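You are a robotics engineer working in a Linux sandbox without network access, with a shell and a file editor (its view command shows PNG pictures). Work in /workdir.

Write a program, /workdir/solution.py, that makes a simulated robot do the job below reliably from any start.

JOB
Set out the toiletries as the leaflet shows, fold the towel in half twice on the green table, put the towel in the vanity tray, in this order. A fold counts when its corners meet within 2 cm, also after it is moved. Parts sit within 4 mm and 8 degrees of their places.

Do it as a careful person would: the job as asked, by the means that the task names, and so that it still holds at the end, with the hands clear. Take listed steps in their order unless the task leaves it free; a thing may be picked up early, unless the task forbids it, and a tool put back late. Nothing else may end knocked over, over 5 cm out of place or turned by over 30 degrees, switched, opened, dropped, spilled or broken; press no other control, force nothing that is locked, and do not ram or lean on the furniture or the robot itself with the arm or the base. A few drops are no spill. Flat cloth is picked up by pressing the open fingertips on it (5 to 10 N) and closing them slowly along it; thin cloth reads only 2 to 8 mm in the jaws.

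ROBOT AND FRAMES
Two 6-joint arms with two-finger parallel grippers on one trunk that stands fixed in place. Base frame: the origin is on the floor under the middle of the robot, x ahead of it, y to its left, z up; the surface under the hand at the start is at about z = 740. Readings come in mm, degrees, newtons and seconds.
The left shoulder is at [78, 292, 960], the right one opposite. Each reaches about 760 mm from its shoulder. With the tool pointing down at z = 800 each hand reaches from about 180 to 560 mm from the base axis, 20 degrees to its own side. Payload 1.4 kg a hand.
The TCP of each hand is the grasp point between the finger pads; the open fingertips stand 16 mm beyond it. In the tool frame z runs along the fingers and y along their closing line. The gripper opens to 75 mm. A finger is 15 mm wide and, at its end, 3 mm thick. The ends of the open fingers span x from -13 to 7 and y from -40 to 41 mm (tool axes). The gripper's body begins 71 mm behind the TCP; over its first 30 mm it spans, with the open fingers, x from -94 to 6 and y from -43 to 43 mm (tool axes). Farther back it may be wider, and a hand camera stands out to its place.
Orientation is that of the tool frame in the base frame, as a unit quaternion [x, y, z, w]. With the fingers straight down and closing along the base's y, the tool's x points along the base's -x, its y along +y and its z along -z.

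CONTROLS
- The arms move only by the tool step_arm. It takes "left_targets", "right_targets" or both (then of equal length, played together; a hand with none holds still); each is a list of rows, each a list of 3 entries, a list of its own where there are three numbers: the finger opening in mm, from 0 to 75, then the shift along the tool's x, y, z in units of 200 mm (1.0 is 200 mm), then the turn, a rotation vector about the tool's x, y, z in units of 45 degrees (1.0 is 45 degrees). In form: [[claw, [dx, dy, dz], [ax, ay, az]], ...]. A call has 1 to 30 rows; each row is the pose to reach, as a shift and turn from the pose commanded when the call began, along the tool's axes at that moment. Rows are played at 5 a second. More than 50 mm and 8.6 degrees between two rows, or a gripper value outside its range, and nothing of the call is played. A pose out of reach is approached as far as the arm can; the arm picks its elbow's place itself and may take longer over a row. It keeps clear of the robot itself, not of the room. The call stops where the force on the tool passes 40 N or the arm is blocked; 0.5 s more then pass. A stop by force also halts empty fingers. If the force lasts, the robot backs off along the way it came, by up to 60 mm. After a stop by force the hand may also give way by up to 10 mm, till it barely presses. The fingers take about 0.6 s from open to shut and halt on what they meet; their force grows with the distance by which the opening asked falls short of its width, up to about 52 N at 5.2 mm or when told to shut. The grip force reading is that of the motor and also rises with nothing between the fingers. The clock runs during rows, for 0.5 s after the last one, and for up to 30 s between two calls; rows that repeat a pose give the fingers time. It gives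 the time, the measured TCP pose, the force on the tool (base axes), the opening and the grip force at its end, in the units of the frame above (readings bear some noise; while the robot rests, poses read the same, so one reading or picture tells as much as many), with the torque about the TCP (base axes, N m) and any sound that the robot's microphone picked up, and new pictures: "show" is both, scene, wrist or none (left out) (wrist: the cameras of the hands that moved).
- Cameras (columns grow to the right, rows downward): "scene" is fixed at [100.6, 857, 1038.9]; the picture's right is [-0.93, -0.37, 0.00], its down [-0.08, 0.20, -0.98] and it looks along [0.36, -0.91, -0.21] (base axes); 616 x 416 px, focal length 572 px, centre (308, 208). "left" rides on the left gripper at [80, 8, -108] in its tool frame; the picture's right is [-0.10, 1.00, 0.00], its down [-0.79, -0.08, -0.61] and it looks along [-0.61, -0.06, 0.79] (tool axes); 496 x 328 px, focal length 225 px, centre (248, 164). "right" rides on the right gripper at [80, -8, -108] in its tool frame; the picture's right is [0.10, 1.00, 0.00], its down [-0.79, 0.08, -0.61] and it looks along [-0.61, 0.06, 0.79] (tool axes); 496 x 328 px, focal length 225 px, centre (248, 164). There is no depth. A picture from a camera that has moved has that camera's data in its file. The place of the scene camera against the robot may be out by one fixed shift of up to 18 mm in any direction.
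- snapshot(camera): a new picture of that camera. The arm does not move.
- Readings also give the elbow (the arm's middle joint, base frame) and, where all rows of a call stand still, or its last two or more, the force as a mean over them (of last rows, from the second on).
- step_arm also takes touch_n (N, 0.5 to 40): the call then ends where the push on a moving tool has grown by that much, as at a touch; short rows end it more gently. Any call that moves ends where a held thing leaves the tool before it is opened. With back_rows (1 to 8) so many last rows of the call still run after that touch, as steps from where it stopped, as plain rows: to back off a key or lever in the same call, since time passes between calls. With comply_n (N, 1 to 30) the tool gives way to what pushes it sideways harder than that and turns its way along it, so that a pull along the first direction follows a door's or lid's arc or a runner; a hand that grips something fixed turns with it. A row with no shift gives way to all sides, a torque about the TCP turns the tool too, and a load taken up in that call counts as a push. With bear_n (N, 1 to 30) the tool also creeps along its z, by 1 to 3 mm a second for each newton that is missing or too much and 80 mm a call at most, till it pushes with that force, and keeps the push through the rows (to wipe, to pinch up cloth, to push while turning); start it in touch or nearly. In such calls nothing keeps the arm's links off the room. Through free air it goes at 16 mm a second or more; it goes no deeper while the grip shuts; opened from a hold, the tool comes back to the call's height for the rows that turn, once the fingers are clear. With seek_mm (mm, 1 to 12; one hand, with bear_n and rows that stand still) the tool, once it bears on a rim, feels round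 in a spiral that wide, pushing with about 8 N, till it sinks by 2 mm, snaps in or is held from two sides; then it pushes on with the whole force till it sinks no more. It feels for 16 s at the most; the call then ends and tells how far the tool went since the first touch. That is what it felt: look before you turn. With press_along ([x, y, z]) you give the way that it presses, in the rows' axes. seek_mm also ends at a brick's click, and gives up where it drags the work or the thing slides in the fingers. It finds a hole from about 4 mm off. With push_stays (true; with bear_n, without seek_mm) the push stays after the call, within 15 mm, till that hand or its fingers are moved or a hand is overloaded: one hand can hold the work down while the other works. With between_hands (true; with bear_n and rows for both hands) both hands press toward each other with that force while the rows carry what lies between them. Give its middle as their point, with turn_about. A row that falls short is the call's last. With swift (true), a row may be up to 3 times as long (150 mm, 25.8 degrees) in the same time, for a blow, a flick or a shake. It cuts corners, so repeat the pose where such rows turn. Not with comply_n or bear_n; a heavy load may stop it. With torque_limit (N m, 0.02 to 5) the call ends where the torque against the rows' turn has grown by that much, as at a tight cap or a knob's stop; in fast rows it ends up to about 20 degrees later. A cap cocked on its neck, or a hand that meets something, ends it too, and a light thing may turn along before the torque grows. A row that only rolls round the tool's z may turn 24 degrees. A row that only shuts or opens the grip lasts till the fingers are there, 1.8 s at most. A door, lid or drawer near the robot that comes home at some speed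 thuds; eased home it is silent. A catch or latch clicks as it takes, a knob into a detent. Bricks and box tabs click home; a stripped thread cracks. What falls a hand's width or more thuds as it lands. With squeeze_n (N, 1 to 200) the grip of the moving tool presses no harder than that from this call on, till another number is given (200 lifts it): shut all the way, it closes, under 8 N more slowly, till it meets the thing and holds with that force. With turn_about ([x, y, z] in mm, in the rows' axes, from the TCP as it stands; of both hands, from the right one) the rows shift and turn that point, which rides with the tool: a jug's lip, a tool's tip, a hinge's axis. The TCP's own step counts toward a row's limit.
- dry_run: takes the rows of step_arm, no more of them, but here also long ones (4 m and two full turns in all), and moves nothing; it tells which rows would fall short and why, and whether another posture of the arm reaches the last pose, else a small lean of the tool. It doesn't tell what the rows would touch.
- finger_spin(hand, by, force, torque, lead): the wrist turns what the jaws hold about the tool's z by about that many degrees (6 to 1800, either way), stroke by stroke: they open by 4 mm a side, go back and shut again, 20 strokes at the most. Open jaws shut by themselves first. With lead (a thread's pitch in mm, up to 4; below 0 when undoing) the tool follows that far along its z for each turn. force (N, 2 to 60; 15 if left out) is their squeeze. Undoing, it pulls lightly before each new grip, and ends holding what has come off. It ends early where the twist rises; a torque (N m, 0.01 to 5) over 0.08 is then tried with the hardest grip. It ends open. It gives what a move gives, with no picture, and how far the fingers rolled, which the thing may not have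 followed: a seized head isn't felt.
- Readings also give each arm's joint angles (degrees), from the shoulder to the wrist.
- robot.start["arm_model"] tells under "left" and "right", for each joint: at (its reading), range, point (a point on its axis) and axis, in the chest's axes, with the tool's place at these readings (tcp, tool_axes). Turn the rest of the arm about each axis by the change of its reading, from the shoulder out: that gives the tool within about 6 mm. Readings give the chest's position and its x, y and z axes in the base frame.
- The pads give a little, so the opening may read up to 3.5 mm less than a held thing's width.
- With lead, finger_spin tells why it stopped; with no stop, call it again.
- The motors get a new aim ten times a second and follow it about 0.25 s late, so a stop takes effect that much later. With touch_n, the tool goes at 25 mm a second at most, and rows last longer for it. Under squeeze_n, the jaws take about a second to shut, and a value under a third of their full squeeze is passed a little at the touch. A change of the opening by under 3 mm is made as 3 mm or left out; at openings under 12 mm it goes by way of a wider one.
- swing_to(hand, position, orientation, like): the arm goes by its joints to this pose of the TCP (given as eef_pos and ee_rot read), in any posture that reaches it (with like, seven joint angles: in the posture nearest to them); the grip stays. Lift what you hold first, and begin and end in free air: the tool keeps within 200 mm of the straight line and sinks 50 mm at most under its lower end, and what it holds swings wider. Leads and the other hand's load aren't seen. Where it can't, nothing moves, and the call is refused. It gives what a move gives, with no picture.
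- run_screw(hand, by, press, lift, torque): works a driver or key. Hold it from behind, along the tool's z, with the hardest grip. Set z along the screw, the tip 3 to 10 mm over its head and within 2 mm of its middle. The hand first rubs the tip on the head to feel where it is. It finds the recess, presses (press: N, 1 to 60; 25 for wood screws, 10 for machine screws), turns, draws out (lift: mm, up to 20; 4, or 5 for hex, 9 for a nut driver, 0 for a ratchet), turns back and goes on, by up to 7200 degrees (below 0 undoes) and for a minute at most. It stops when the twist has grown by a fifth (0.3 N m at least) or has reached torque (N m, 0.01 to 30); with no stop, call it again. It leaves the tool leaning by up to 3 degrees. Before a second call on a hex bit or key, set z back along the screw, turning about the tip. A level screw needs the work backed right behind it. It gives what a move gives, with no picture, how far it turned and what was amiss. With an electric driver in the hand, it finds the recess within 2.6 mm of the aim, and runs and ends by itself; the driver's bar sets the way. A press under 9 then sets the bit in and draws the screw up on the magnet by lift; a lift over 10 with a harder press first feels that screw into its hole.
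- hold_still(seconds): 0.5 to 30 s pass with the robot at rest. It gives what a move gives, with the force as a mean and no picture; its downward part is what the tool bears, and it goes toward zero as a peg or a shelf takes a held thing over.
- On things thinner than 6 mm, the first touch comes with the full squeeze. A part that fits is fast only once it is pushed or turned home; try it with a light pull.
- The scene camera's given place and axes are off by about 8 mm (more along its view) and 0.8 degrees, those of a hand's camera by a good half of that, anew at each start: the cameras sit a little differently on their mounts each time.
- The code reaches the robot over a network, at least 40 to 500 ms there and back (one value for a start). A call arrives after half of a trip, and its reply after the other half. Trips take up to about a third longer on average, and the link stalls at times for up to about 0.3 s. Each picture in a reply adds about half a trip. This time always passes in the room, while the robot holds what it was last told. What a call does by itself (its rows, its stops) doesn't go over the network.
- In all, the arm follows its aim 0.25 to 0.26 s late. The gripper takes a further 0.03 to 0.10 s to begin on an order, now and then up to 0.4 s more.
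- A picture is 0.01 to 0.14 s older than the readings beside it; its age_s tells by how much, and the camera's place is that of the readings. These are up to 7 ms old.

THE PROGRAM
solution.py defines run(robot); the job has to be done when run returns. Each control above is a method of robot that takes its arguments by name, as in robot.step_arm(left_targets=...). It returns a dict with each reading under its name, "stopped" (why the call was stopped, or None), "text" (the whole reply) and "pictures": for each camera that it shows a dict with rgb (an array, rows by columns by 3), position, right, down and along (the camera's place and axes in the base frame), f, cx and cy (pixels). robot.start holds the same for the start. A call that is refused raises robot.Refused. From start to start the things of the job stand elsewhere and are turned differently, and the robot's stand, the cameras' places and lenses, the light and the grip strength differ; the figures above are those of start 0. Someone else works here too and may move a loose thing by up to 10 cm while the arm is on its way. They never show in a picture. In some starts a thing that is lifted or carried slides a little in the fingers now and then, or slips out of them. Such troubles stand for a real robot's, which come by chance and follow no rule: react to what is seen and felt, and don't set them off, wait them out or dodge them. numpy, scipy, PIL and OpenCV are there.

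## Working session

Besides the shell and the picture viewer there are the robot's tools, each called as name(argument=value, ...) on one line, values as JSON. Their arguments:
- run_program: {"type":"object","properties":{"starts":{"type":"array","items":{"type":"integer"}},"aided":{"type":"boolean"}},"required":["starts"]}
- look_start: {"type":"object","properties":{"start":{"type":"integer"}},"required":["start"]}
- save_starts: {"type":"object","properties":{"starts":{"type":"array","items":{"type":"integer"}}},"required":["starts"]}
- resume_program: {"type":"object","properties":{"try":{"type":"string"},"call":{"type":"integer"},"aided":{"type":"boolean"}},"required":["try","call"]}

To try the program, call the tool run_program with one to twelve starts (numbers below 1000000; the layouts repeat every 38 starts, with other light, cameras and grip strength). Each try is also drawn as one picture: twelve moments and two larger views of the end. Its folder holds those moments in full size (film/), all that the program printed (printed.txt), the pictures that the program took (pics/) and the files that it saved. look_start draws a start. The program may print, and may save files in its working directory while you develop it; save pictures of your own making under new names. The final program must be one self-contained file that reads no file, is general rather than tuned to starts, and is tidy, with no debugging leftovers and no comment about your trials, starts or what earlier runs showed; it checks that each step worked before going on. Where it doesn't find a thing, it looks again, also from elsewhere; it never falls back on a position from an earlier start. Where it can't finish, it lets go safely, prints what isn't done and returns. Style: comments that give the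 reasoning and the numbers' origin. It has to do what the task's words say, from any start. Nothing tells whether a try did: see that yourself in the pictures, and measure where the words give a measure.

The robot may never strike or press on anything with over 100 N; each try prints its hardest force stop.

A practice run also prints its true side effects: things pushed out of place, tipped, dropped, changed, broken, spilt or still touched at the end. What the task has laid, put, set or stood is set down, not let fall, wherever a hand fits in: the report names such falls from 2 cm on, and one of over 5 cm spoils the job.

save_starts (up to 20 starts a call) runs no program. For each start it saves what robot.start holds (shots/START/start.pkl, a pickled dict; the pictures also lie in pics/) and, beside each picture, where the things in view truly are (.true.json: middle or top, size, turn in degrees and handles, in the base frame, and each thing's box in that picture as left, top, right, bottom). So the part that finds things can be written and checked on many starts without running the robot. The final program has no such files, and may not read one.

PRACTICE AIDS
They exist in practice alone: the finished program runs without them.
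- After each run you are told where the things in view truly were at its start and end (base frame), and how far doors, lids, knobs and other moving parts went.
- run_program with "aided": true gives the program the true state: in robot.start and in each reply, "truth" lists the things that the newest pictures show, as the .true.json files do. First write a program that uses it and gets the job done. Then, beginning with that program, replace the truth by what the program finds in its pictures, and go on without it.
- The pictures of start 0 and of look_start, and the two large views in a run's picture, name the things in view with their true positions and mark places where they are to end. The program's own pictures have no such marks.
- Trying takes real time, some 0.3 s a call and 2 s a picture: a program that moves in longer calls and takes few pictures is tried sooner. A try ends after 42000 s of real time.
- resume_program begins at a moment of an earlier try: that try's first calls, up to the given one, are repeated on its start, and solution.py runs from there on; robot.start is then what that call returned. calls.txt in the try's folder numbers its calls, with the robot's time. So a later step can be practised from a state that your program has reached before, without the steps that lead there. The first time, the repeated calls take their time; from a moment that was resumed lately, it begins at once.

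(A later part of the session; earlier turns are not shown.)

```bash
cd /workdir && sed -n 1810,2271p solution.py
```

```text
        if arm.gap:
            self.body.grip(arm, 0)
        views = [self.room.look_at(arm, self.middle, distance) or self.body.look(arm)]
        while True:
            outline = Outline(self.room, views, self.middle, in_tray)
            spots = (outline.rim + 25 * outline.normals)[::8]
            lack = np.maximum(2 - sum(view.sample(view.free, spots) > 0.9 for view in views), 0)
            if len(views) > 5 or (lack.max() < 2 and lack.mean() < 0.2):
                break
            views.append(self.room.look_over(views[0], spots, lack ** 2))
        if self.room.tray_astray(views):
            self.room.look_at_tray()
            self.room.make_way(arm)
            outline = Outline(self.room, views, self.middle, in_tray)
        self.middle = outline.middle
        return outline

    def draw_back(self):
        """Draw the heap away from the toiletries, in case it covers one."""
        start = at(self.survey().middle, TABLE_Z + 3)
        ends = start + 130 * heading(self.room.tray.yaw + np.array([90, 65, 115, 40]))
        self.slide(np.linspace(start, ends[self.within_reach(ends).argmax()], 3))

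    def choose_site(self):
        """Where both hands fold best: the middle of the folded towel's open edge, and the bearing across it."""
        tray = self.room.tray
        x, y, yaw = grid(np.arange(-235, 40, 10), np.arange(300, 640, 10), np.arange(-50, 31, 5)).reshape(-1, 3).T
        places = tray.to_room(at(np.c_[x, y], TABLE_Z))
        strip = at(np.array([[0, 1], [0, -1], [1, -1], [1, 1]]) * SIZE[::-1] / 2, 0.0)
        corners = places[:, None] + strip @ turn(np.outer(-yaw, UP))
        spine = np.linspace(corners[:, 1:3].mean(1), corners[:, ::3].mean(1), 5)  # the way of the second fold
        cost = (20 * self.off_table(corners, np.array([55, 55, 25, 25, 55, 55, 55, 25]))
                + strain(self.body.left, corners, 280, 450).sum(1) + strain(self.body.left, spine, 290, 900).sum(0)
                + strain(self.body.right, corners[:, 1:3], 280, np.array([440, 520])).sum(1))
        for i in np.argsort(cost)[:300:3]:
            site = places[i], yaw[i]
            hold = Hold(self.room, SHEET, self.span(SIZE[0], 15), site)
            if hold.reaches(over(*site, (-10, 11), (0, HANG + 45), (170, 115))):
                return site
        raise Failure("there is no room on the table to fold the towel")

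    def off_table(self, corners, margin):
        marks = np.concatenate([corners, (corners + np.roll(corners, 1, -2)) / 2], -2)
        return (np.maximum(margin - self.room.chart.read(self.room.bare, marks), 0) ** 2 / 80).sum(-1)

    def askew(self, corners):
        """For the two long sides of rectangles: how far they are turned from facing the robot."""
        return np.abs(wrap(bearing(corners[..., ::2, :] - corners[..., 1::2, :]) - 90 - self.site[1]))

    def awkwardness(self, corners):
        """For the two long sides of rectangles: how hard it is for both hands to take them by their ends."""
        left, right = corners[..., ::2, :], corners[..., 1::2, :]
        cost = strain(self.body.left, left, 250, 470) + strain(self.body.right, right, 250, 530)
        cost += sum(np.maximum(50 - norm((left + right) / 2 - place), 0) for place in self.spurned)
        return cost + self.askew(corners) ** 2 / 200

    def misplacement(self, corners, care, shunned):
        """How badly rectangles lie: off the bare table or, as far as that is of concern yet, so that no long side
        but a shunned one is handy. Then turning counts most, since a half turn leads through worse places."""
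        cost = 6 * (np.sqrt(9 + self.awkwardness(corners)) - 3)
        cost += 4 * shunned.any() * np.maximum(self.askew(corners) - 20, 0)
        return self.off_table(corners, 30) / 2 + care * np.where(shunned, np.inf, cost).min(-1)

    def best_stroke(self, outline, corners, tired, care, shunned):
        """The straight stroke (worth, from, to) that promises to open most of what the outline lacks of its frame,
        and to leave the towel well placed. It tries other directions than the tired ones."""
        ways, middle = heading(np.arange(0, 360, 15.0)), outline.middle
        lack = np.maximum((corners @ ways.T).max(0) - (outline.rim @ ways.T).max(0) - 6, 0)
        ends = (outline.rim @ ways.T).argmax(0)
        sharp = ndimage.maximum_filter1d(outline.bends, 5, mode="wrap")[ends] > 75
        inner = outline.points[outline.chart.depth(outline.mask)[outline.mask] > 20]
        inner = inner[self.within_reach(inner)]
        ahead, aside = (inner - middle) @ ways.T, (inner - middle) @ np.cross(ways, UP).T
        which = np.tile(np.repeat(np.arange(len(ways)), 5), 2)
        start = inner[np.repeat(np.r_[ahead.argmax(0), (ahead - np.abs(aside)).argmax(0)], 5)]
        way = heading(bearing(start - middle) + np.tile([-50, -25, 0, 25, 50], 2 * len(ways)))
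        pushed = np.maximum((outline.rim @ way.T).max(0) - (start * way).sum(1) - 50, 0)
        centre, turned, unrolled, risk = np.tile(middle, (len(start), 1)), np.zeros(len(start)), 0.0, 0.0
        best = (-np.inf, None, None)
        for length in np.arange(20, 341, 20.0):
            # A sheet dragged at one point turns as a body would whose radius of gyration is 130 mm.
            lever = start + (length - 10) * way - centre
            spin = np.cross(lever, 20 * way) / (130 ** 2 + norm(lever)[:, None] ** 2)
            shift = 20 * way - np.cross(spin, lever)
            centre, turned = centre + shift, turned + np.degrees(spin[:, 2])
            # What is tucked under at the trailing side sticks to the table and unrolls at half the speed.
            outward = heading(bearing(ways) + turned[:, None])
            moves = shift[:, None] + np.cross(spin[:, None], 180 * outward)
            back = -(moves * outward).sum(2)
            unrolled = unrolled + back / 2 * (back > 0.8 * norm(moves))
            gain = np.minimum(lack, np.maximum(unrolled - 15, 0)).sum(1) / 4
            gain += np.minimum(lack[which], length / 2) * np.where(sharp[which], 1.0, 0.2) * (pushed < 20)
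            gain *= np.prod([1 - 0.7 * np.maximum(way @ old, 0) ** 8 for old in tired] or [1], 0)
            after = centre[:, None] + (np.r_[corners, outline.rim[::6]] - middle) @ turn(-turned[:, None] * UP)
            # A part that gets over the table's edge pulls the rest after it, and the forecast worsens with the length.
            risk = risk + np.maximum(20 + 0.15 * length - self.room.chart.read(self.room.table, after[:, 4:]).min(1), 0)
            harm = max(care, 1) ** 2 * (risk + 0.2 * pushed) + 0.02 * length
            worth = gain - harm - self.misplacement(after[:, :4], care, shunned)
            worth[~self.within_reach(start + length * way)] = -np.inf
            i = worth.argmax()
            if worth[i] > best[0]:
                best = worth[i], start[i], start[i] + length * way[i]
        return best[0] + self.misplacement(corners, care, shunned), best[1], best[2]

    def within_reach(self, points):
        radius = norm((points - self.arm.base)[..., :2])
        return (radius > 210) & (radius < 630) & (self.room.chart.read(self.room.bare, points) > 30)

    def near_side(self, corners):
        """The left and right end of a rectangle's handier long side."""
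        return corners.reshape(2, 2, 3)[self.awkwardness(corners).argmin()]

    def spread(self):
        """Stroke the towel until it lies flat with a long side in reach, and return that side's ends. Where strokes
        lead nowhere, lift it and lay it down anew. Tucks at the far side do no harm: they fall out when it hangs."""
        tired, widest, plucks = [], 0.0, 0
        for count in range(40):
            outline = self.survey()
            corners = outline.frame(SIZE)
            sides = corners.reshape(2, 2, 3)
            plain = np.array([outline.plain_part(ends) for ends in sides])
            # Two hands need 220 mm between them.
            usable = (norm(plain[:, 0] - plain[:, 1]) > 220 + 2 * HEM) & (outline.cover > 0.65)
            if outline.cover > widest + 0.03:
                tired, widest = [], outline.cover
            stalled = len(tired) > 2 and usable.any()
            shunned = stalled & ~usable
            side = np.where(shunned, np.inf, self.awkwardness(corners)).argmin()
            flat = norm(sides[side][:, None] - outline.rim).min(1).max() < 12 and outline.cover > 0.93
            care = 2.0 if stalled else 1.0 if flat else 0.5 ** len(tired)
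            worth, start, end = self.best_stroke(outline, corners, tired[-3:], care, shunned)
            if flat and worth < care * (5 + count) and self.can_take(sides[side]):
                return sides[side]
            try:
                if stalled and not flat and self.can_shake(plain[side]):
                    widest = 0.0
                    self.shake_out(plain[side])
                elif len(tired) > (14 if stalled else 5) or (self.creased and outline.cover < 0.6):
                    widest, plucks, self.creased = 0.0, plucks + 1, False
                    self.pluck(outline, plucks - 1)
                else:
                    tired, self.middle = tired + [unit(end - start)], corners.mean(0) + 0.7 * (end - start)
                    self.slide(at(np.linspace(start, end, 3), TABLE_Z + 3))
            except Failure:
                self.set_down()
        raise Undone("the towel could not be spread out")

    def slide(self, points, turned=0.0, gap=26.0):
        """Lay the fingertips lightly on the cloth and take it along through these points, turning it so far."""
        arm, pitch, turns = self.arm, np.arange(0, 76, 4), np.linspace(-turned / 2, turned / 2, len(points))
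        for off in (0, 15, -15, 30, -30, 50, -50):
            poses = []
            for point, yaw in zip(points, bearing(points.mean(0) - arm.base) + off + turns):
                R = tool(yaw, pitch)
                best = self.room.best_pose(arm, point - R @ PINCH, R, pitch, gap, margin=6.0, elbow=36)
                poses += [] if best is None else [(point - R[best] @ PINCH, R[best])]
            if len(poses) == len(points):
                break
        else:
            raise Failure("a part of the towel is out of reach")
        p, R = poses[0]
        self.room.travel(arm, p + 90 * UP, R)
        self.body.move(arm, (p + 60 * UP, R, gap), (p, R), speed=90)
        self.body.move(arm, *poses[1:], speed=90, press=2.0)
        p, R = arm.pose()
        self.body.move(arm, (at(p, TABLE_Z + 120), R))

    def span(self, length, shift=0.0, tucks=(0.0, 0.0)):
        """The hands' places for a hold near both ends of an edge. A tucked tip is left free, so that it falls out."""
        left, right = length / 2 - HEM - np.array(tucks)
        return {self.body.left: shift + left, self.body.right: shift - right}

    def two_handed(self, ends, grip=None):
        return Hold(self.room, grip or SHEET, self.span(norm(ends[0] - ends[1])), line(*ends), self.site)

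    def can_take(self, ends):
        """Whether both hands get at the ends of an edge, with some room for error."""
        point, inward = line(*ends, SHEET.depth)
        stations = [(point + 8 * way, inward, 0.0, SHEET.jaws) for way in heading(inward + np.arange(0, 360, 90))]
        return self.room.chart.read(self.room.bare, ends).min() > 18 and self.two_handed(ends).reaches(stations)

    def can_shake(self, ends):
        return self.can_take(ends) and self.runway(self.two_handed(ends)) is not None

    def hang(self, point, inward, goal):
        """Lift the gripped edge until the towel hangs free, bring it over a goal and let it come to rest."""
        self.hold.lead(over(point, inward, (5, 40), (40, 150)))
        self.hold.hung = True
        start, turned = point + 40 * heading(inward), wrap(self.site[1] - inward)
        self.hold.lead([(at(start + part * (goal - start), TABLE_Z + HANG + 45), inward + part * turned)
                        for part in np.linspace(0, 1, 4)])
        self.body.call("hold_still", seconds=1.0)

    def runway(self, hold):
        """The stations for laying the towel flat while drawing it toward the robot, or None if there is no room."""
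        site, ahead = self.site
        steps = np.array([(0, HANG + 18), (-60, HANG - 26), (10 - HANG, 45), (-25 - HANG, 14), (-70 - HANG, 36)])
        for aside, forth in grid([0, 50, 100], np.arange(290, 160, -20)).reshape(-1, 2):
            stations = over(site + aside * heading(ahead - 90), ahead, *(steps + [forth, 0]))
            if hold.reaches(stations):  # the last is where the fingers open to
                return stations[:-1]
        return None

    def lay_out(self, *taken):
        """Lay the towel down flat; if it has just been taken, hang it up first."""
        stations = self.runway(self.hold)
        if stations is None:
            raise Failure("there is no room to lay the towel down")
        if taken:
            self.hang(*taken, stations[0][0])
        self.middle = at((stations[0][0] + stations[-1][0]) / 2, TABLE_Z)
        self.hold.lead(stations, speed=70)
        self.hold.let_go(self.site[1] + 180)

    def shake_out(self, ends):
        """Lift the towel by a part of its edge, so that whatever is tucked under falls out."""
        self.hold, taken = self.two_handed(ends), line(*ends, SHEET.depth)
        self.hold.hover(*taken)
        self.hold.pinch(*taken)
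        self.lay_out(*taken)

    def pluck(self, outline, number):
        """Lift the towel by its top layer at a corner of the outline, another one each time, so that it falls open."""
        peaks = np.flatnonzero(outline.bends == ndimage.maximum_filter1d(outline.bends, 31, mode="wrap"))
        points = at(outline.rim[peaks] - LOOP.depth * outline.normals[peaks], TABLE_Z)
        # Folding leaves the towel's own corners at the near left.
        cost = (strain(self.arm, points, 260, 480) + np.maximum(70 - outline.bends[peaks], 0)
                - 15 * outline.normals[peaks] @ heading(self.site[1] + 150))
        best = np.argsort(cost)[number % min(3, len(peaks))]
        inward = bearing(-outline.normals[peaks[best]])
        for deeper in (0, 14, -10, 28):
            taken = points[best] + deeper * heading(inward), inward
            self.set_down()
            self.hold = Hold(self.room, LOOP, {self.arm: 0.0}, taken)
            self.hold.hover(*taken)
            self.hold.pinch(*taken)
            if self.arm.opening < ONE_LAYER:
                break
        self.hold.places, side = {self.arm: 120.0}, self.hold.turns[self.arm]
        self.hold.choose_turns(self.site)
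        inward += side - self.hold.turns[self.arm]  # a loop is the same from both sides
        self.lay_out(taken[0] - 120 * heading(inward + 90), inward)

    def set_down(self):
        """After a mishap, put down what is still in the hands, and lift them."""
        hold = self.hold
        if hold and hold.places and hold.hung:
            with suppress(Failure):
                for arm in [arm for arm in hold.places if arm.opening < 1.2]:
                    del hold.places[arm]
                    self.room.park(arm)
                if hold.places:
                    self.lay_out()
        if hold and hold.places:
            for arm in [arm for arm in hold.places if arm.opening > 1.2 and arm.gap == 0]:
                p, R = arm.pose()
                with suppress(Failure):
                    self.body.move(arm, (at(p, min(p[2], self.room.tray.ground(p) + 40)), R), speed=60)
            with suppress(Failure):
                hold.let_go(0.0, 0.0)
        self.body.lift_hands()

    @staticmethod
    def aim(views, ends):
        """The ends of a long side, each as the hand that is over it sees it."""
        ends = [sharpen_corner(view, end, line(*ends)[1] + side) for view, end, side in zip(views, ends, (-45, 45))]
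        if abs(norm(ends[0] - ends[1]) - SIZE[0]) > 25:
            raise Failure("the towel's corners are not where they should be")
        return np.array(ends)

    def take_side(self, grip, ends, insets=0.0):
        """Pinch a long side near its corners, which lie so far inside these ends. Returns the line gripped."""
        self.hold = hold = self.two_handed(ends + insets, grip)
        views = hold.hover(*line(*ends, grip.depth))
        ends = self.aim(views, ends) + insets
        self.tucks = [missing_tip(view, end, line(*ends)[1] + side) for view, end, side in zip(views, ends, (-45, 45))]
        hold.places = self.span(norm(ends[0] - ends[1]), 0, self.tucks)
        hold.pinch(*line(*ends, grip.depth))
        return line(*ends, grip.depth)

    def take_upper_edge(self):
        """Take a first fold that went askew by its upper layer again. Returns the line gripped, or None."""
        for _ in range(3):
            outline = self.survey()
            ends = self.near_side(outline.frame(STRIP))
            if not (0.4 < outline.cover < 0.6 and self.can_take(ends)):
                break
            with suppress(Failure):
                seen = [self.inspect(end, line(*ends)[1] + side, 2) for end, side in zip(ends, (-45, 45))]
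                ends, insets = map(np.array, zip(*seen))
                taken = self.take_side(UPPER_EDGE, ends, np.clip(insets, -20, 20))
                if max(arm.opening for arm in self.body.arms) < ONE_LAYER:
                    return taken
            if self.hold.places:
                self.hold.let_go(line(*ends)[1] + 180)
        return None

    def first_fold(self):
        """Hang the towel from both hands by a long side, lay its lower half down away from the robot, and bring
        the upper half back over it."""
        site, ahead = self.site = self.choose_site()
        taken = self.creased and self.take_upper_edge()
        if not taken:
            ends = self.spread()
            self.spurned.append(ends.mean(0))
            taken = self.take_side(SHEET, ends)
            self.spurned.pop()
        hold = self.hold
        taut = SIZE[0] + 6  # the soft arms give by about that much
        hold.places = self.span(taut, 0, self.tucks)
        # The lower edge hangs up to 50 mm off plumb. It is first trailed over the table, so that it cannot tuck under.
        for back in range(90, 19, -10):
            run_up = over(site, ahead, (-back, HANG + 45), (-back, HANG + 18), (20 - back, HANG - 2 - back / 7))
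            behind = run_up[0][0] + np.outer(np.linspace(-0.5, 0.5, 9), taut * heading(ahead + 90))
            if from_plinth(behind).min() > 50 and hold.reaches(run_up):
                break
        self.hang(*taken, run_up[0][0])
        self.middle = site + STRIP[1] / 2 * heading(ahead)
        hold.lead(run_up[1:] + over(site, ahead, (68, HANG - 30), (170, 115)), speed=70)
        hold.lead(over(site, ahead, (138, 105), (90, 96), (55, 72)), speed=70)
        ends = site + np.outer([0.5, -0.5], SIZE[0] * heading(ahead + 90))
        ends = self.aim([self.body.look(arm) for arm in hold.places], ends)
        # The second fold makes the inner layer some 21 mm too long (pi times the layers' spacing).
        # So lay it a little slack, and short of the end that will be turned over.
        hold.places, self.lowest_corner = self.span(SIZE[0] - self.slack, 7 + self.slack / 2, self.tucks), ends[0]
        hold.lead(over(*line(*ends), (24, 35), (14, 2 * CLOTH)), speed=40)  # 14 mm of the edge are in the fingers
        hold.let_go(line(*ends)[1] + 180)
        self.creased = True

    def inspect(self, corner, inward, layers):
        """Look closely at a corner from outside. Returns its place and the way on to the top layer's corner."""
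        off, pitch = grid(np.arange(-40, 41, 10), np.arange(-10, 41, 5)).reshape(-1, 2).T
        R = tool(inward + off, pitch)
        p = corner - R @ (self.arm.mount()[0] + 200 * np.array([-0.29, 0.0, 0.96]))
        hidden = from_plinth(self.arm.camera(p, R)[0]) < 15
        best = self.room.best_pose(self.arm, p, R, 0.5 * np.abs(off) + np.abs(pitch - 25) + 1e3 * hidden, 0.0)
        if best is not None:
            self.room.travel(self.arm, p[best], R[best], (TABLE_Z + 90, CRUISE))
        view = (best is None and self.room.look_at(self.arm, corner, 250)) or self.body.look(self.arm)
        corner = sharpen_corner(view, corner, inward)
        return at(corner, TABLE_Z), top_inset(view, corner, inward, layers)

    def check_corner(self, corner, inward, layers):
        """The place of a corner whose layers meet across the strip, and how far short the top one ends along it."""
        corner, inset = self.inspect(corner, inward, layers)
        across, along, _ = np.abs(inset @ turn(self.site[1] * UP))
        if across > 16:
            raise Undone("the towel's corners do not meet")
        return corner, along

    def second_fold(self):
        """Turn the strip's right end over onto its left end, so that the new crease faces the tray."""
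        outline, depth = self.survey(), DOUBLE.depth
        left, right = self.near_side(outline.frame(STRIP))
        inward = bearing(left - right)
        # A layer that overshoots the other by 13 mm makes the strip wider by half of that; a tuck makes it narrower.
        widths = [outline.girth(end + step * heading(inward), inward - 90) for end, step in ((left, -42), (right, 42))]
        if np.abs(np.array(widths) - STRIP[1]).max() > 6.5:
            raise Undone("the first fold is askew")
        # The upper layer should cover the left end and be 15 mm short of the right; such a step reads 4 mm too little.
        left, bare = self.check_corner(left, inward - 135, 2)
        right, short = self.check_corner(right, inward - 45, 2)
        if bare > 9 or not 2 <= short <= 16.5:
            self.slack += np.clip(11 - short, -8, 8) / 2  # about half of the error is the arm's, and comes again
            raise Undone("the towel's corners do not meet")
        inward = bearing(left - right)
        # Where the grip is to come down, from the left end. An upper layer that stands out there hides the lowest
        # one's corners, and one that is very short at the right end is barely gripped and stays behind.
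        overlap = np.clip((left - self.lowest_corner) @ heading(inward), -6, 8)
        inside = depth + 4.5 + 0.6 * overlap - 1.5 * max(short - 13, 0)
        # The grip is nearer to the loose corners than to the creased side, which is stiff and follows by itself.
        # They swing out by 2 mm as they fall.
        left, right = [left, right] + np.outer(STRIP[1] / 3 + np.array([2, 0]), heading(inward - 90))
        self.hold = hold = Hold(self.room, DOUBLE, {self.arm: 0.0}, (right, inward), (left, inward))
        right = sharpen_edge(hold.hover(right + depth * heading(inward), inward)[0], right, inward)
        hold.pinch(right + depth * heading(inward), inward)
        radius = SIZE[0] / 2 - depth  # the arc stays lower than that, so that it does not pull at the half that lies
        arc = [(-7 - (radius - 7) * np.cos(a), 7 * a + 0.8 * radius * np.sin(a), -hold.tilt * min(a / 2, 1))
               for a in np.radians(np.arange(20, 161, 20))]
        hold.lead(over((left + right) / 2, inward, *arc), speed=70)
        left = sharpen_edge(self.body.look(self.arm), left, inward + 180)
        hold.lead(over(left, inward, (-inside, 40, -hold.tilt), (-inside, 20, -hold.tilt)), speed=40)
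        hold.let_go(inward)
        self.middle, self.axis = left - SIZE[0] / 4 * heading(inward), inward

    def find_packet(self):
        """Find the twice folded towel. Returns its length and width, and its rim in the tray's frame."""
        outline = self.survey(330, in_tray=True)
        corners = outline.frame(PACKET)
        self.axis += wrap(bearing(corners[1] - corners[0]) - self.axis, 180)
        own = (outline.rim - outline.middle) @ turn(self.axis * UP)
        self.middle = at(outline.middle + turn(self.axis * UP) @ (own.min(0) + own.max(0)) / 2, TABLE_Z)
        # Its sheen on the table can pass for cloth, so three bands are measured each way.
        size = np.median([[outline.girth(self.middle + part * width * heading(self.axis + way + 90), self.axis + way)
                           for part in (-0.3, 0, 0.3)] for way, width in zip((0, 90), PACKET[::-1])], 1)
        return size, self.room.tray.to_own(outline.rim)

    def check_packet(self):
        size, _ = self.find_packet()
        if (size > PACKET + 13).any() or (size < PACKET - 24).any():  # a half that overshoots makes it larger
            raise Undone("the second fold is askew")
        if self.check_corner(self.middle + turn(self.axis * UP) @ at(size / 2, 0.0), self.axis - 135, 4)[1] > 21:
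            raise Undone("the towel's corners do not meet")
        self.room.look_at_tray()

    def stow(self):
        """Slide the packet up to the tray and draw it in over the rim by its crease. It is never hung up, since that
        shifts its layers."""
        size, rim = self.find_packet()
        room, tray = self.room, self.room.tray
        arm, last = room.nearer_arm(tray.to_room(at(BAY_MIDDLE, 0.0))), tray.yaw + 90
        places = tray.to_room([[x, 295, TABLE_Z] for x in (-40, -55, -70, -85)])
        stage = places[np.maximum(norm((places - arm.base)[:, :2]), 650).argmin()]
        if rim[:, 1].min() > TRAY_HALF[1]:  # under two fingers set wide, it follows 92 % of the hand's turn
            room.make_way(self.arm)
            way = at(np.linspace(self.middle, stage, 3), TABLE_Z + 4 * PRESSED)
            self.slide(way, wrap(last - self.axis) / 0.92, 70.0)
            self.middle, self.axis = stage, last
            size, rim = self.find_packet()
        if rim[:, 1].max() > TRAY_HALF[1] + 10:
            room.make_way(arm)
            # The drag ends with the crease against the bay's far wall.
            inward, end = self.axis, tray.to_room([-38, -39, TRAY_FLOOR])
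            crease = self.middle - size[0] / 2 * heading(inward)
            crease[2] = tray.ground(crease)
            self.hold = hold = Hold(room, CREASE, {arm: 0.0}, (crease, inward), (end, last))
            step = CREASE.depth * heading(inward)
            point = sharpen_edge(hold.hover(crease + step, inward)[0], crease, inward) + step
            hold.pinch(point, inward)
            # The hand leans away from the toiletries as it comes down, and overshoots so that the open end drops in.
            approach = over(point, inward, (-8, 30), (-30, 50)) + over(end, last, (120, 60, -15), (60, 42, -25))
            landing = over(end, last, (-9, 26, -30), (0, 22, -30))
            hold.lead(approach[:4 if crease[2] == TABLE_Z else 1] + landing, speed=60)
            hold.let_go(last + 180, 0.4)
            self.middle, self.axis = end + 70 * heading(last), last
            size, rim = self.find_packet()
        if (np.abs(rim[:, :2]) > TRAY_HALF + 10).any():
            raise Failure("the towel is not all in the tray")


# ---------------------------------------------------------------- the job

def run(robot):
    body, to_do = Body(robot), ["set out the toiletries", "fold the towel twice and put it in the tray"]
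    try:
        tray, views = calibrate(body)
        room = Room(body, tray, views)
        towel = Towel(room)
        toiletries = Toiletries(room, views, towel)
        toiletries.set_out()
        del to_do[0]
        towel.put_away()
        to_do = ["make sure that the toiletries are still in their wells"]
        toiletries.set_out(toiletries.take_stock(toiletries.items))
        to_do = ["draw the hands back"]
        room.park(*body.arms)
    except (Failure, robot.Refused, ValueError) as failure:  # the last comes from a fit with nothing to go on
        print("Stopped, since %s. Not done: %s." % (failure, "; ".join(to_do)))
        with suppress(Failure, robot.Refused):  # each step puts down what it holds when it fails
            for arm in body.arms:
                body.grip(arm, min(arm.opening + 20, OPEN))
            body.lift_hands()
```

```bash
cd /workdir && cp solution.py exp/final_078.txt && md5sum solution.py && cat judge.py
```

```text
497c2e3e12f9a02981196a5bbab73ffd  solution.py
"""corner spreads from pasted end corners"""
import sys,numpy as np
for l in sys.stdin:
    n,c=l.split(' ',1); C=np.array(eval(c),float)
    print(n,'level %.1f'%np.linalg.norm((C[:,None]-C)[...,:2],axis=-1).max(),end=' | ')
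```

run_program(starts=[1200,1201,1202,1203,1204,1205,1206,1207,1208,1209,1210,1211])

```text
start 1200: the program ran to its end; ended at 953 s after 502 calls; force stops 0; side effects: none; picture: runs/078_start1200/film.png
truly, at the start (base frame, mm): lotion bottle middle [378.0, -177.0, 779.0], turned 95.0 degrees; mouthwash bottle middle [452.0, 44.0, 779.0], turned 46.0 degrees; bath gel bottle middle [420.0, -435.0, 779.0], turned -170.0 degrees; dental kit middle [345.0, 7.0, 785.0], turned 165.0 degrees; wrapped soap middle [372.0, -329.0, 750.0], turned -96.0 degrees; towel middle [472.0, 293.0, 761.0], its own corners [[464.0, 331.0, 743.0], [558.0, 251.0, 744.0], [507.0, 189.0, 768.0], [365.0, 355.0, 743.0]], 29% lying open; green table top [680.0, 120.0, 740.0], turned -90.0 degrees; vanity tray top [570.0, -141.0, 746.0], turned -90.0 degrees; vanity tray middle [570.0, -175.0, 752.0], turned -90.0 degrees
truly, at the end (base frame, mm): lotion bottle middle [681.0, -279.0, 787.0], turned 73.0 degrees; mouthwash bottle middle [630.0, -279.0, 787.0], turned -1.0 degrees; bath gel bottle middle [581.0, -278.0, 787.0], turned -147.0 degrees; dental kit middle [530.0, -279.0, 793.0], turned 91.0 degrees; wrapped soap middle [469.0, -279.0, 768.0], turned -96.0 degrees; towel middle [530.0, -145.0, 759.0], its own corners [[460.0, -53.0, 749.0], [463.0, -63.0, 774.0], [464.0, -46.0, 760.0], [461.0, -52.0, 755.0]], 26% lying open; green table top [680.0, 120.0, 740.0], turned -90.0 degrees; vanity tray top [570.0, -141.0, 746.0], turned -90.0 degrees; vanity tray middle [570.0, -175.0, 752.0], turned -90.0 degrees

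start 1201: the program ran to its end; ended at 945 s after 558 calls; force stops 0; side effects: none; picture: runs/078_start1201/film.png
truly, at the start (base frame, mm): lotion bottle middle [308.0, 37.0, 779.0], turned 128.0 degrees; mouthwash bottle middle [266.0, -391.0, 779.0], turned 173.0 degrees; bath gel bottle middle [288.0, -279.0, 779.0], turned 34.0 degrees; dental kit middle [292.0, -184.0, 785.0], turned 89.0 degrees; wrapped soap middle [342.0, -373.0, 750.0], turned -21.0 degrees; towel middle [373.0, 190.0, 763.0], its own corners [[360.0, 222.0, 743.0], [464.0, 166.0, 744.0], [421.0, 100.0, 769.0], [254.0, 226.0, 743.0]], 28% lying open; green table top [580.0, 120.0, 740.0], turned -90.0 degrees; vanity tray top [470.0, -141.0, 746.0], turned -90.0 degrees; vanity tray middle [470.0, -175.0, 752.0], turned -90.0 degrees
truly, at the end (base frame, mm): lotion bottle middle [580.0, -278.0, 787.0], turned 71.0 degrees; mouthwash bottle middle [531.0, -278.0, 787.0], turned -138.0 degrees; bath gel bottle middle [479.0, -279.0, 787.0], turned 33.0 degrees; dental kit middle [431.0, -279.0, 793.0], turned 90.0 degrees; wrapped soap middle [369.0, -279.0, 768.0], turned 4.0 degrees; towel middle [432.0, -147.0, 760.0], its own corners [[368.0, -52.0, 749.0], [367.0, -58.0, 766.0], [370.0, -46.0, 761.0], [368.0, -51.0, 755.0]], 27% lying open; green table top [580.0, 120.0, 740.0], turned -90.0 degrees; vanity tray top [470.0, -141.0, 746.0], turned -90.0 degrees; vanity tray middle [470.0, -175.0, 752.0], turned -90.0 degrees

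start 1202: the program ran to its end; ended at 282 s after 154 calls; force stops 0; side effects: van lotion on the floor; picture: runs/078_start1202/film.png
truly, at the start (base frame, mm): lotion bottle middle [374.0, 115.0, 779.0], turned -24.0 degrees; mouthwash bottle middle [302.0, 210.0, 779.0], turned 65.0 degrees; bath gel bottle middle [290.0, -28.0, 779.0], turned -127.0 degrees; dental kit middle [269.0, -82.0, 785.0], turned 88.0 degrees; wrapped soap middle [295.0, -299.0, 750.0], turned -167.0 degrees; towel middle [425.0, 376.0, 762.0], its own corners [[419.0, 413.0, 743.0], [514.0, 333.0, 744.0], [456.0, 277.0, 770.0], [318.0, 435.0, 743.0]], 29% lying open; green table top [580.0, 220.0, 740.0], turned -90.0 degrees; vanity tray top [470.0, -41.0, 746.0], turned -90.0 degrees; vanity tray middle [470.0, -75.0, 752.0], turned -90.0 degrees
truly, at the end (base frame, mm): mouthwash bottle middle [302.0, 210.0, 779.0], turned 65.0 degrees; bath gel bottle middle [290.0, -28.0, 779.0], turned -127.0 degrees; dental kit middle [269.0, -82.0, 785.0], turned 88.0 degrees; wrapped soap middle [295.0, -299.0, 750.0], turned -167.0 degrees; towel middle [425.0, 376.0, 762.0], its own corners [[419.0, 413.0, 743.0], [514.0, 333.0, 744.0], [456.0, 277.0, 770.0], [318.0, 435.0, 743.0]], 29% lying open; green table top [580.0, 220.0, 740.0], turned -90.0 degrees; vanity tray top [470.0, -41.0, 746.0], turned -90.0 degrees; vanity tray middle [470.0, -75.0, 752.0], turned -90.0 degrees
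Stopped, since the lotion was not found. Not done: set out the toiletries; fold the towel twice and put it in the tray.

start 1203: the program ran to its end; ended at 830 s after 481 calls; force stops 0; side effects: none; picture: runs/078_start1203/film.png
truly, at the start (base frame, mm): lotion bottle middle [414.0, 38.0, 779.0], turned 131.0 degrees; mouthwash bottle middle [493.0, -455.0, 779.0], turned -11.0 degrees; bath gel bottle middle [328.0, -167.0, 779.0], turned -65.0 degrees; dental kit middle [344.0, -353.0, 785.0], turned -90.0 degrees; wrapped soap middle [349.0, -498.0, 750.0], turned 59.0 degrees; towel middle [490.0, 155.0, 762.0], its own corners [[499.0, 188.0, 743.0], [491.0, 34.0, 743.0], [488.0, 47.0, 752.0], [420.0, 258.0, 743.0]], 31% lying open; green table top [630.0, 20.0, 740.0], turned -90.0 degrees; vanity tray top [520.0, -241.0, 746.0], turned -90.0 degrees
truly, at the end (base frame, mm): lotion bottle middle [630.0, -377.0, 787.0], turned 67.0 degrees; mouthwash bottle middle [580.0, -378.0, 787.0], turned -12.0 degrees; bath gel bottle middle [531.0, -378.0, 787.0], turned -99.0 degrees; dental kit middle [479.0, -379.0, 793.0], turned -90.0 degrees; wrapped soap middle [418.0, -378.0, 768.0], turned 99.0 degrees; towel middle [482.0, -244.0, 759.0], its own corners [[420.0, -150.0, 749.0], [420.0, -151.0, 770.0], [422.0, -143.0, 766.0], [420.0, -146.0, 756.0]], 26% lying open; green table top [630.0, 20.0, 740.0], turned -90.0 degrees; vanity tray top [520.0, -241.0, 746.0], turned -90.0 degrees; vanity tray middle [520.0, -275.0, 752.0], turned -90.0 degrees

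start 1204: the program ran to its end; ended at 1505 s after 800 calls; force stops 0; side effects: none; picture: runs/078_start1204/film.png
truly, at the start (base frame, mm): lotion bottle middle [380.0, -43.0, 779.0], turned -157.0 degrees; mouthwash bottle middle [368.0, -458.0, 779.0], turned -52.0 degrees; bath gel bottle middle [427.0, 29.0, 779.0], turned 111.0 degrees; dental kit middle [266.0, -412.0, 785.0], turned 105.0 degrees; wrapped soap middle [279.0, -288.0, 750.0], turned -2.0 degrees; towel middle [427.0, 111.0, 764.0], its own corners [[442.0, 132.0, 743.0], [488.0, 38.0, 743.0], [413.0, -4.0, 799.0], [351.0, 206.0, 743.0]], 29% lying open; green table top [580.0, 20.0, 740.0], turned -90.0 degrees; vanity tray top [470.0, -241.0, 746.0], turned -90.0 degrees; vanity tray middle [470.0, -275.0, 752.0], turned -90.0 degrees
truly, at the end (base frame, mm): lotion bottle middle [580.0, -377.0, 787.0], turned 149.0 degrees; mouthwash bottle middle [530.0, -379.0, 787.0], turned -28.0 degrees; bath gel bottle middle [480.0, -379.0, 787.0], turned 59.0 degrees; dental kit middle [431.0, -379.0, 793.0], turned 90.0 degrees; wrapped soap middle [371.0, -379.0, 768.0], turned -72.0 degrees; towel middle [436.0, -245.0, 759.0], its own corners [[380.0, -148.0, 749.0], [382.0, -151.0, 771.0], [382.0, -140.0, 768.0], [382.0, -146.0, 757.0]], 26% lying open; vanity tray top [470.0, -241.0, 746.0], turned -90.0 degrees; vanity tray middle [470.0, -275.0, 752.0], turned -90.0 degrees

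start 1205: the program ran to its end; ended at 2377 s after 1142 calls; force stops 0; side effects: none; picture: runs/078_start1205/film.png
truly, at the start (base frame, mm): lotion bottle middle [306.0, 49.0, 779.0], turned 71.0 degrees; mouthwash bottle middle [393.0, 148.0, 779.0], turned -16.0 degrees; bath gel bottle middle [375.0, 214.0, 779.0], turned 80.0 degrees; dental kit middle [314.0, -73.0, 785.0], turned -21.0 degrees; wrapped soap middle [325.0, -300.0, 750.0], turned -52.0 degrees; towel middle [502.0, 281.0, 761.0], its own corners [[509.0, 315.0, 743.0], [551.0, 198.0, 744.0], [473.0, 180.0, 775.0], [433.0, 384.0, 743.0]], 30% lying open; green table top [630.0, 170.0, 740.0], turned -90.0 degrees; vanity tray top [520.0, -91.0, 746.0], turned -90.0 degrees; vanity tray middle [520.0, -125.0, 752.0], turned -90.0 degrees
truly, at the end (base frame, mm): lotion bottle middle [621.0, -239.0, 787.0], turned 26.0 degrees; mouthwash bottle middle [574.0, -248.0, 787.0], turned -41.0 degrees; bath gel bottle middle [524.0, -259.0, 787.0], turned 68.0 degrees; dental kit middle [475.0, -271.0, 793.0], turned -78.0 degrees; wrapped soap middle [417.0, -283.0, 768.0], turned -69.0 degrees; towel middle [449.0, -133.0, 759.0], its own corners [[367.0, -54.0, 753.0], [366.0, -63.0, 773.0], [368.0, -56.0, 771.0], [368.0, -53.0, 766.0]], 26% lying open; green table top [630.0, 170.0, 740.0], turned -90.0 degrees; vanity tray top [485.0, -128.0, 746.0], turned -78.0 degrees; vanity tray middle [492.0, -161.0, 752.0], turned -78.0 degrees

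start 1206: the program ran to its end; ended at 946 s after 524 calls; force stops 0; side effects: none; picture: runs/078_start1206/film.png
truly, at the start (base frame, mm): lotion bottle middle [278.0, -42.0, 779.0], turned 67.0 degrees; mouthwash bottle middle [453.0, 66.0, 779.0], turned -37.0 degrees; bath gel bottle middle [244.0, 29.0, 779.0], turned -114.0 degrees; dental kit middle [283.0, -209.0, 785.0], turned -164.0 degrees; wrapped soap middle [370.0, -370.0, 750.0], turned -49.0 degrees; towel middle [380.0, 237.0, 763.0], its own corners [[365.0, 267.0, 743.0], [469.0, 214.0, 744.0], [427.0, 146.0, 771.0], [261.0, 271.0, 743.0]], 28% lying open; green table top [580.0, 120.0, 740.0], turned -90.0 degrees; vanity tray top [470.0, -141.0, 746.0], turned -90.0 degrees; vanity tray middle [470.0, -175.0, 752.0], turned -90.0 degrees
truly, at the end (base frame, mm): lotion bottle middle [579.0, -278.0, 787.0], turned -11.0 degrees; mouthwash bottle middle [530.0, -279.0, 787.0], turned -78.0 degrees; bath gel bottle middle [481.0, -278.0, 787.0], turned -145.0 degrees; dental kit middle [430.0, -279.0, 793.0], turned 91.0 degrees; wrapped soap middle [369.0, -278.0, 768.0], turned -29.0 degrees; towel middle [437.0, -149.0, 760.0], its own corners [[378.0, -52.0, 749.0], [376.0, -58.0, 770.0], [376.0, -46.0, 761.0], [371.0, -52.0, 755.0]], 25% lying open; green table top [580.0, 120.0, 740.0], turned -90.0 degrees; vanity tray top [470.0, -141.0, 746.0], turned -90.0 degrees; vanity tray middle [470.0, -175.0, 752.0], turned -90.0 degrees

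start 1207: the program ran to its end; ended at 719 s after 447 calls; force stops 0; side effects: none; picture: runs/078_start1207/film.png
truly, at the start (base frame, mm): lotion bottle middle [370.0, 47.0, 779.0], turned 150.0 degrees; mouthwash bottle middle [390.0, -257.0, 779.0], turned 131.0 degrees; bath gel bottle middle [385.0, -203.0, 779.0], turned 78.0 degrees; dental kit middle [461.0, -386.0, 785.0], turned -49.0 degrees; wrapped soap middle [557.0, -380.0, 750.0], turned -123.0 degrees; towel middle [537.0, 222.0, 762.0], its own corners [[537.0, 257.0, 743.0], [613.0, 154.0, 743.0], [539.0, 118.0, 769.0], [440.0, 296.0, 743.0]], 29% lying open; green table top [680.0, 120.0, 740.0], turned -90.0 degrees; vanity tray top [570.0, -141.0, 746.0], turned -90.0 degrees; vanity tray middle [570.0, -175.0, 752.0], turned -90.0 degrees
truly, at the end (base frame, mm): lotion bottle middle [679.0, -279.0, 787.0], turned 102.0 degrees; mouthwash bottle middle [629.0, -278.0, 787.0], turned 81.0 degrees; bath gel bottle middle [581.0, -279.0, 787.0], turned 63.0 degrees; dental kit middle [530.0, -279.0, 793.0], turned -91.0 degrees; wrapped soap middle [468.0, -278.0, 768.0], turned -115.0 degrees; towel middle [526.0, -150.0, 760.0], its own corners [[454.0, -61.0, 750.0], [457.0, -66.0, 771.0], [462.0, -54.0, 760.0], [456.0, -60.0, 756.0]], 25% lying open; green table top [680.0, 120.0, 740.0], turned -90.0 degrees; vanity tray top [570.0, -141.0, 746.0], turned -90.0 degrees; vanity tray middle [570.0, -175.0, 752.0], turned -90.0 degrees

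start 1208: the program ran to its end; ended at 866 s after 511 calls; force stops 0; side effects: none; picture: runs/078_start1208/film.png
truly, at the start (base frame, mm): lotion bottle middle [351.0, -329.0, 779.0], turned -90.0 degrees; mouthwash bottle middle [340.0, -242.0, 779.0], turned -90.0 degrees; bath gel bottle middle [340.0, -62.0, 779.0], turned -22.0 degrees; dental kit middle [351.0, -494.0, 785.0], turned -139.0 degrees; wrapped soap middle [293.0, -316.0, 750.0], turned 176.0 degrees; towel middle [494.0, 85.0, 762.0], its own corners [[490.0, 121.0, 743.0], [570.0, 25.0, 744.0], [504.0, -18.0, 777.0], [389.0, 159.0, 743.0]], 28% lying open; green table top [630.0, 20.0, 740.0], turned -90.0 degrees; vanity tray top [520.0, -241.0, 746.0], turned -90.0 degrees; vanity tray middle [520.0, -275.0, 752.0], turned -90.0 degrees
truly, at the end (base frame, mm): lotion bottle middle [630.0, -379.0, 787.0], turned -69.0 degrees; mouthwash bottle middle [581.0, -378.0, 787.0], turned -143.0 degrees; bath gel bottle middle [531.0, -378.0, 787.0], turned -60.0 degrees; dental kit middle [480.0, -378.0, 793.0], turned -90.0 degrees; wrapped soap middle [419.0, -379.0, 768.0], turned -135.0 degrees; towel middle [483.0, -243.0, 759.0], its own corners [[421.0, -145.0, 750.0], [425.0, -151.0, 776.0], [430.0, -138.0, 768.0], [425.0, -145.0, 758.0]], 26% lying open; green table top [630.0, 20.0, 740.0], turned -90.0 degrees; vanity tray top [520.0, -241.0, 746.0], turned -90.0 degrees; vanity tray middle [520.0, -275.0, 752.0], turned -90.0 degrees

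start 1209: the program ran to its end; ended at 824 s after 496 calls; force stops 0; side effects: none; picture: runs/078_start1209/film.png
truly, at the start (base frame, mm): lotion bottle middle [517.0, 27.0, 779.0], turned -21.0 degrees; mouthwash bottle middle [542.0, -401.0, 779.0], turned 62.0 degrees; bath gel bottle middle [430.0, 26.0, 779.0], turned -117.0 degrees; dental kit middle [383.0, -159.0, 785.0], turned 17.0 degrees; wrapped soap middle [356.0, -293.0, 750.0], turned 91.0 degrees; towel middle [517.0, 338.0, 760.0], its own corners [[536.0, 377.0, 743.0], [560.0, 254.0, 744.0], [473.0, 218.0, 743.0], [468.0, 454.0, 743.0]], 32% lying open; green table top [680.0, 120.0, 740.0], turned -90.0 degrees; vanity tray top [570.0, -141.0, 746.0], turned -90.0 degrees; vanity tray middle [570.0, -175.0, 752.0], turned -90.0 degrees
truly, at the end (base frame, mm): lotion bottle middle [679.0, -278.0, 787.0], turned -63.0 degrees; mouthwash bottle middle [630.0, -278.0, 787.0], turned 73.0 degrees; bath gel bottle middle [581.0, -278.0, 787.0], turned -163.0 degrees; dental kit middle [531.0, -279.0, 793.0], turned -90.0 degrees; wrapped soap middle [471.0, -279.0, 768.0], turned 86.0 degrees; towel middle [527.0, -145.0, 759.0], its own corners [[460.0, -54.0, 750.0], [457.0, -57.0, 767.0], [464.0, -45.0, 760.0], [458.0, -52.0, 756.0]], 26% lying open; green table top [680.0, 120.0, 740.0], turned -90.0 degrees; vanity tray top [570.0, -141.0, 746.0], turned -90.0 degrees; vanity tray middle [570.0, -175.0, 752.0], turned -90.0 degrees

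start 1210: the program ran to its end; ended at 691 s after 439 calls; force stops 0; side effects: none; picture: runs/078_start1210/film.png
truly, at the start (base frame, mm): lotion bottle middle [415.0, 105.0, 779.0], turned -99.0 degrees; mouthwash bottle middle [497.0, 106.0, 779.0], turned 103.0 degrees; bath gel bottle middle [378.0, -181.0, 779.0], turned -125.0 degrees; dental kit middle [395.0, -283.0, 785.0], turned -49.0 degrees; wrapped soap middle [396.0, -374.0, 750.0], turned -94.0 degrees; towel middle [540.0, 283.0, 760.0], its own corners [[560.0, 322.0, 743.0], [590.0, 206.0, 744.0], [498.0, 155.0, 743.0], [482.0, 408.0, 743.0]], 34% lying open; green table top [680.0, 120.0, 740.0], turned -90.0 degrees; vanity tray top [570.0, -141.0, 746.0], turned -90.0 degrees
truly, at the end (base frame, mm): lotion bottle middle [681.0, -279.0, 787.0], turned -141.0 degrees; mouthwash bottle middle [630.0, -278.0, 787.0], turned 64.0 degrees; bath gel bottle middle [580.0, -278.0, 787.0], turned -147.0 degrees; dental kit middle [531.0, -279.0, 793.0], turned -90.0 degrees; wrapped soap middle [469.0, -279.0, 768.0], turned -77.0 degrees; towel middle [519.0, -148.0, 760.0], its own corners [[452.0, -59.0, 749.0], [442.0, -70.0, 767.0], [457.0, -46.0, 760.0], [452.0, -62.0, 755.0]], 26% lying open; green table top [680.0, 120.0, 740.0], turned -90.0 degrees; vanity tray top [570.0, -141.0, 746.0], turned -90.0 degrees; vanity tray middle [570.0, -175.0, 752.0], turned -90.0 degrees

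start 1211: the program ran to its end; ended at 1102 s after 598 calls; force stops 0; side effects: none; picture: runs/078_start1211/film.png
truly, at the start (base frame, mm): lotion bottle middle [295.0, -3.0, 779.0], turned -53.0 degrees; mouthwash bottle middle [284.0, -90.0, 779.0], turned 28.0 degrees; bath gel bottle middle [320.0, 138.0, 779.0], turned 10.0 degrees; dental kit middle [434.0, 41.0, 785.0], turned 151.0 degrees; wrapped soap middle [359.0, -408.0, 750.0], turned 85.0 degrees; towel middle [373.0, 310.0, 760.0], its own corners [[378.0, 341.0, 743.0], [365.0, 189.0, 743.0], [362.0, 202.0, 755.0], [301.0, 406.0, 743.0]], 30% lying open; green table top [580.0, 120.0, 740.0], turned -90.0 degrees; vanity tray top [470.0, -141.0, 746.0], turned -90.0 degrees; vanity tray middle [470.0, -175.0, 752.0], turned -90.0 degrees; leaflet middle [732.0, -59.0, 873.0], turned -88.0 degrees
truly, at the end (base frame, mm): lotion bottle middle [580.0, -279.0, 787.0], turned -112.0 degrees; mouthwash bottle middle [531.0, -279.0, 787.0], turned -35.0 degrees; bath gel bottle middle [479.0, -279.0, 787.0], turned -53.0 degrees; dental kit middle [430.0, -279.0, 793.0], turned 90.0 degrees; wrapped soap middle [369.0, -278.0, 768.0], turned 110.0 degrees; towel middle [430.0, -148.0, 759.0], its own corners [[366.0, -54.0, 749.0], [370.0, -56.0, 769.0], [372.0, -44.0, 765.0], [362.0, -53.0, 757.0]], 26% lying open; green table top [580.0, 120.0, 740.0], turned -90.0 degrees; vanity tray top [470.0, -141.0, 746.0], turned -90.0 degrees; vanity tray middle [470.0, -175.0, 752.0], turned -90.0 degrees
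```

```bash
cd /workdir; python3 judge.py <<'E'
1200 [[460.0, -53.0, 749.0], [463.0, -63.0, 774.0], [464.0, -46.0, 760.0], [461.0, -52.0, 755.0]]
1201 [[368.0, -52.0, 749.0], [367.0, -58.0, 766.0], [370.0, -46.0, 761.0], [368.0, -51.0, 755.0]]
1203 [[420.0, -150.0, 749.0], [420.0, -151.0, 770.0], [422.0, -143.0, 766.0], [420.0, -146.0, 756.0]]
1204 [[380.0, -148.0, 749.0], [382.0, -151.0, 771.0], [382.0, -140.0, 768.0], [382.0, -146.0, 757.0]]
1205 [[367.0, -54.0, 753.0], [366.0, -63.0, 773.0], [368.0, -56.0, 771.0], [368.0, -53.0, 766.0]]
1206 [[378.0, -52.0, 749.0], [376.0, -58.0, 770.0], [376.0, -46.0, 761.0], [371.0, -52.0, 755.0]]
1207 [[454.0, -61.0, 750.0], [457.0, -66.0, 771.0], [462.0, -54.0, 760.0], [456.0, -60.0, 756.0]]
1208 [[421.0, -145.0, 750.0], [425.0, -151.0, 776.0], [430.0, -138.0, 768.0], [425.0, -145.0, 758.0]]
1209 [[460.0, -54.0, 750.0], [457.0, -57.0, 767.0], [464.0, -45.0, 760.0], [458.0, -52.0, 756.0]]
1210 [[452.0, -59.0, 749.0], [442.0, -70.0, 767.0], [457.0, -46.0, 760.0], [452.0, -62.0, 755.0]]
1211 [[366.0, -54.0, 749.0], [370.0, -56.0, 769.0], [372.0, -44.0, 765.0], [362.0, -53.0, 757.0]]
E
echo; cat runs/078_start1202/printed.txt; ls runs/078_start1202 runs/078_start1202/film; cut -c1-200 runs/078_start1202/calls.txt | sed -n 60,110p
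```

```text
1200 level 17.0 | 1201 level 12.4 | 1203 level 8.2 | 1204 level 11.0 | 1205 level 10.2 | 1206 level 12.0 | 1207 level 13.0 | 1208 level 13.9 | 1209 level 13.9 | 1210 level 28.3 | 1211 level 13.5 | 
Stopped, since the lotion was not found. Not done: set out the toiletries; fold the towel twice and put it in the tray.
runs/078_start1202:
calls.txt
film
film.png
pics
printed.txt
solution.py

runs/078_start1202/film:
00_0s.png
01_17s.png
02_36s.png
03_57s.png
04_73s.png
05_90s.png
06_120s.png
07_142s.png
08_168s.png
09_205s.png
10_246s.png
11_282s.png
60 104.4 s step_arm
61 105.4 s step_arm
62 106.5 s hold_still
63 106.7 s snapshot
64 108.6 s step_arm
65 109.5 s step_arm
66 110.6 s hold_still
67 110.7 s snapshot
68 112.8 s step_arm
69 113.8 s step_arm
70 116.4 s step_arm
71 117.2 s swing_to
72 118.5 s step_arm
73 119.5 s step_arm
74 121.0 s step_arm
75 122.5 s step_arm
76 123.9 s step_arm
77 127.0 s step_arm
78 128.1 s hold_still
79 128.2 s snapshot
80 130.4 s step_arm
81 131.5 s hold_still
82 131.6 s snapshot
83 134.9 s step_arm
84 136.1 s step_arm
85 137.4 s step_arm
86 140.8 s step_arm
87 142.0 s hold_still
88 142.1 s snapshot
89 144.2 s step_arm
90 145.4 s hold_still
91 145.5 s snapshot
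92 150.9 s step_arm
93 154.4 s step_arm
94 155.6 s hold_still
95 155.7 s snapshot
96 157.1 s step_arm
97 159.3 s step_arm
98 160.4 s hold_still
99 160.6 s snapshot
100 164.7 s step_arm
101 168.2 s step_arm
102 172.1 s step_arm
103 173.2 s hold_still
104 173.3 s snapshot
105 175.4 s step_arm
106 176.6 s hold_still
107 176.7 s snapshot
108 182.9 s step_arm
109 184.0 s hold_still
110 184.1 s snapshot
```

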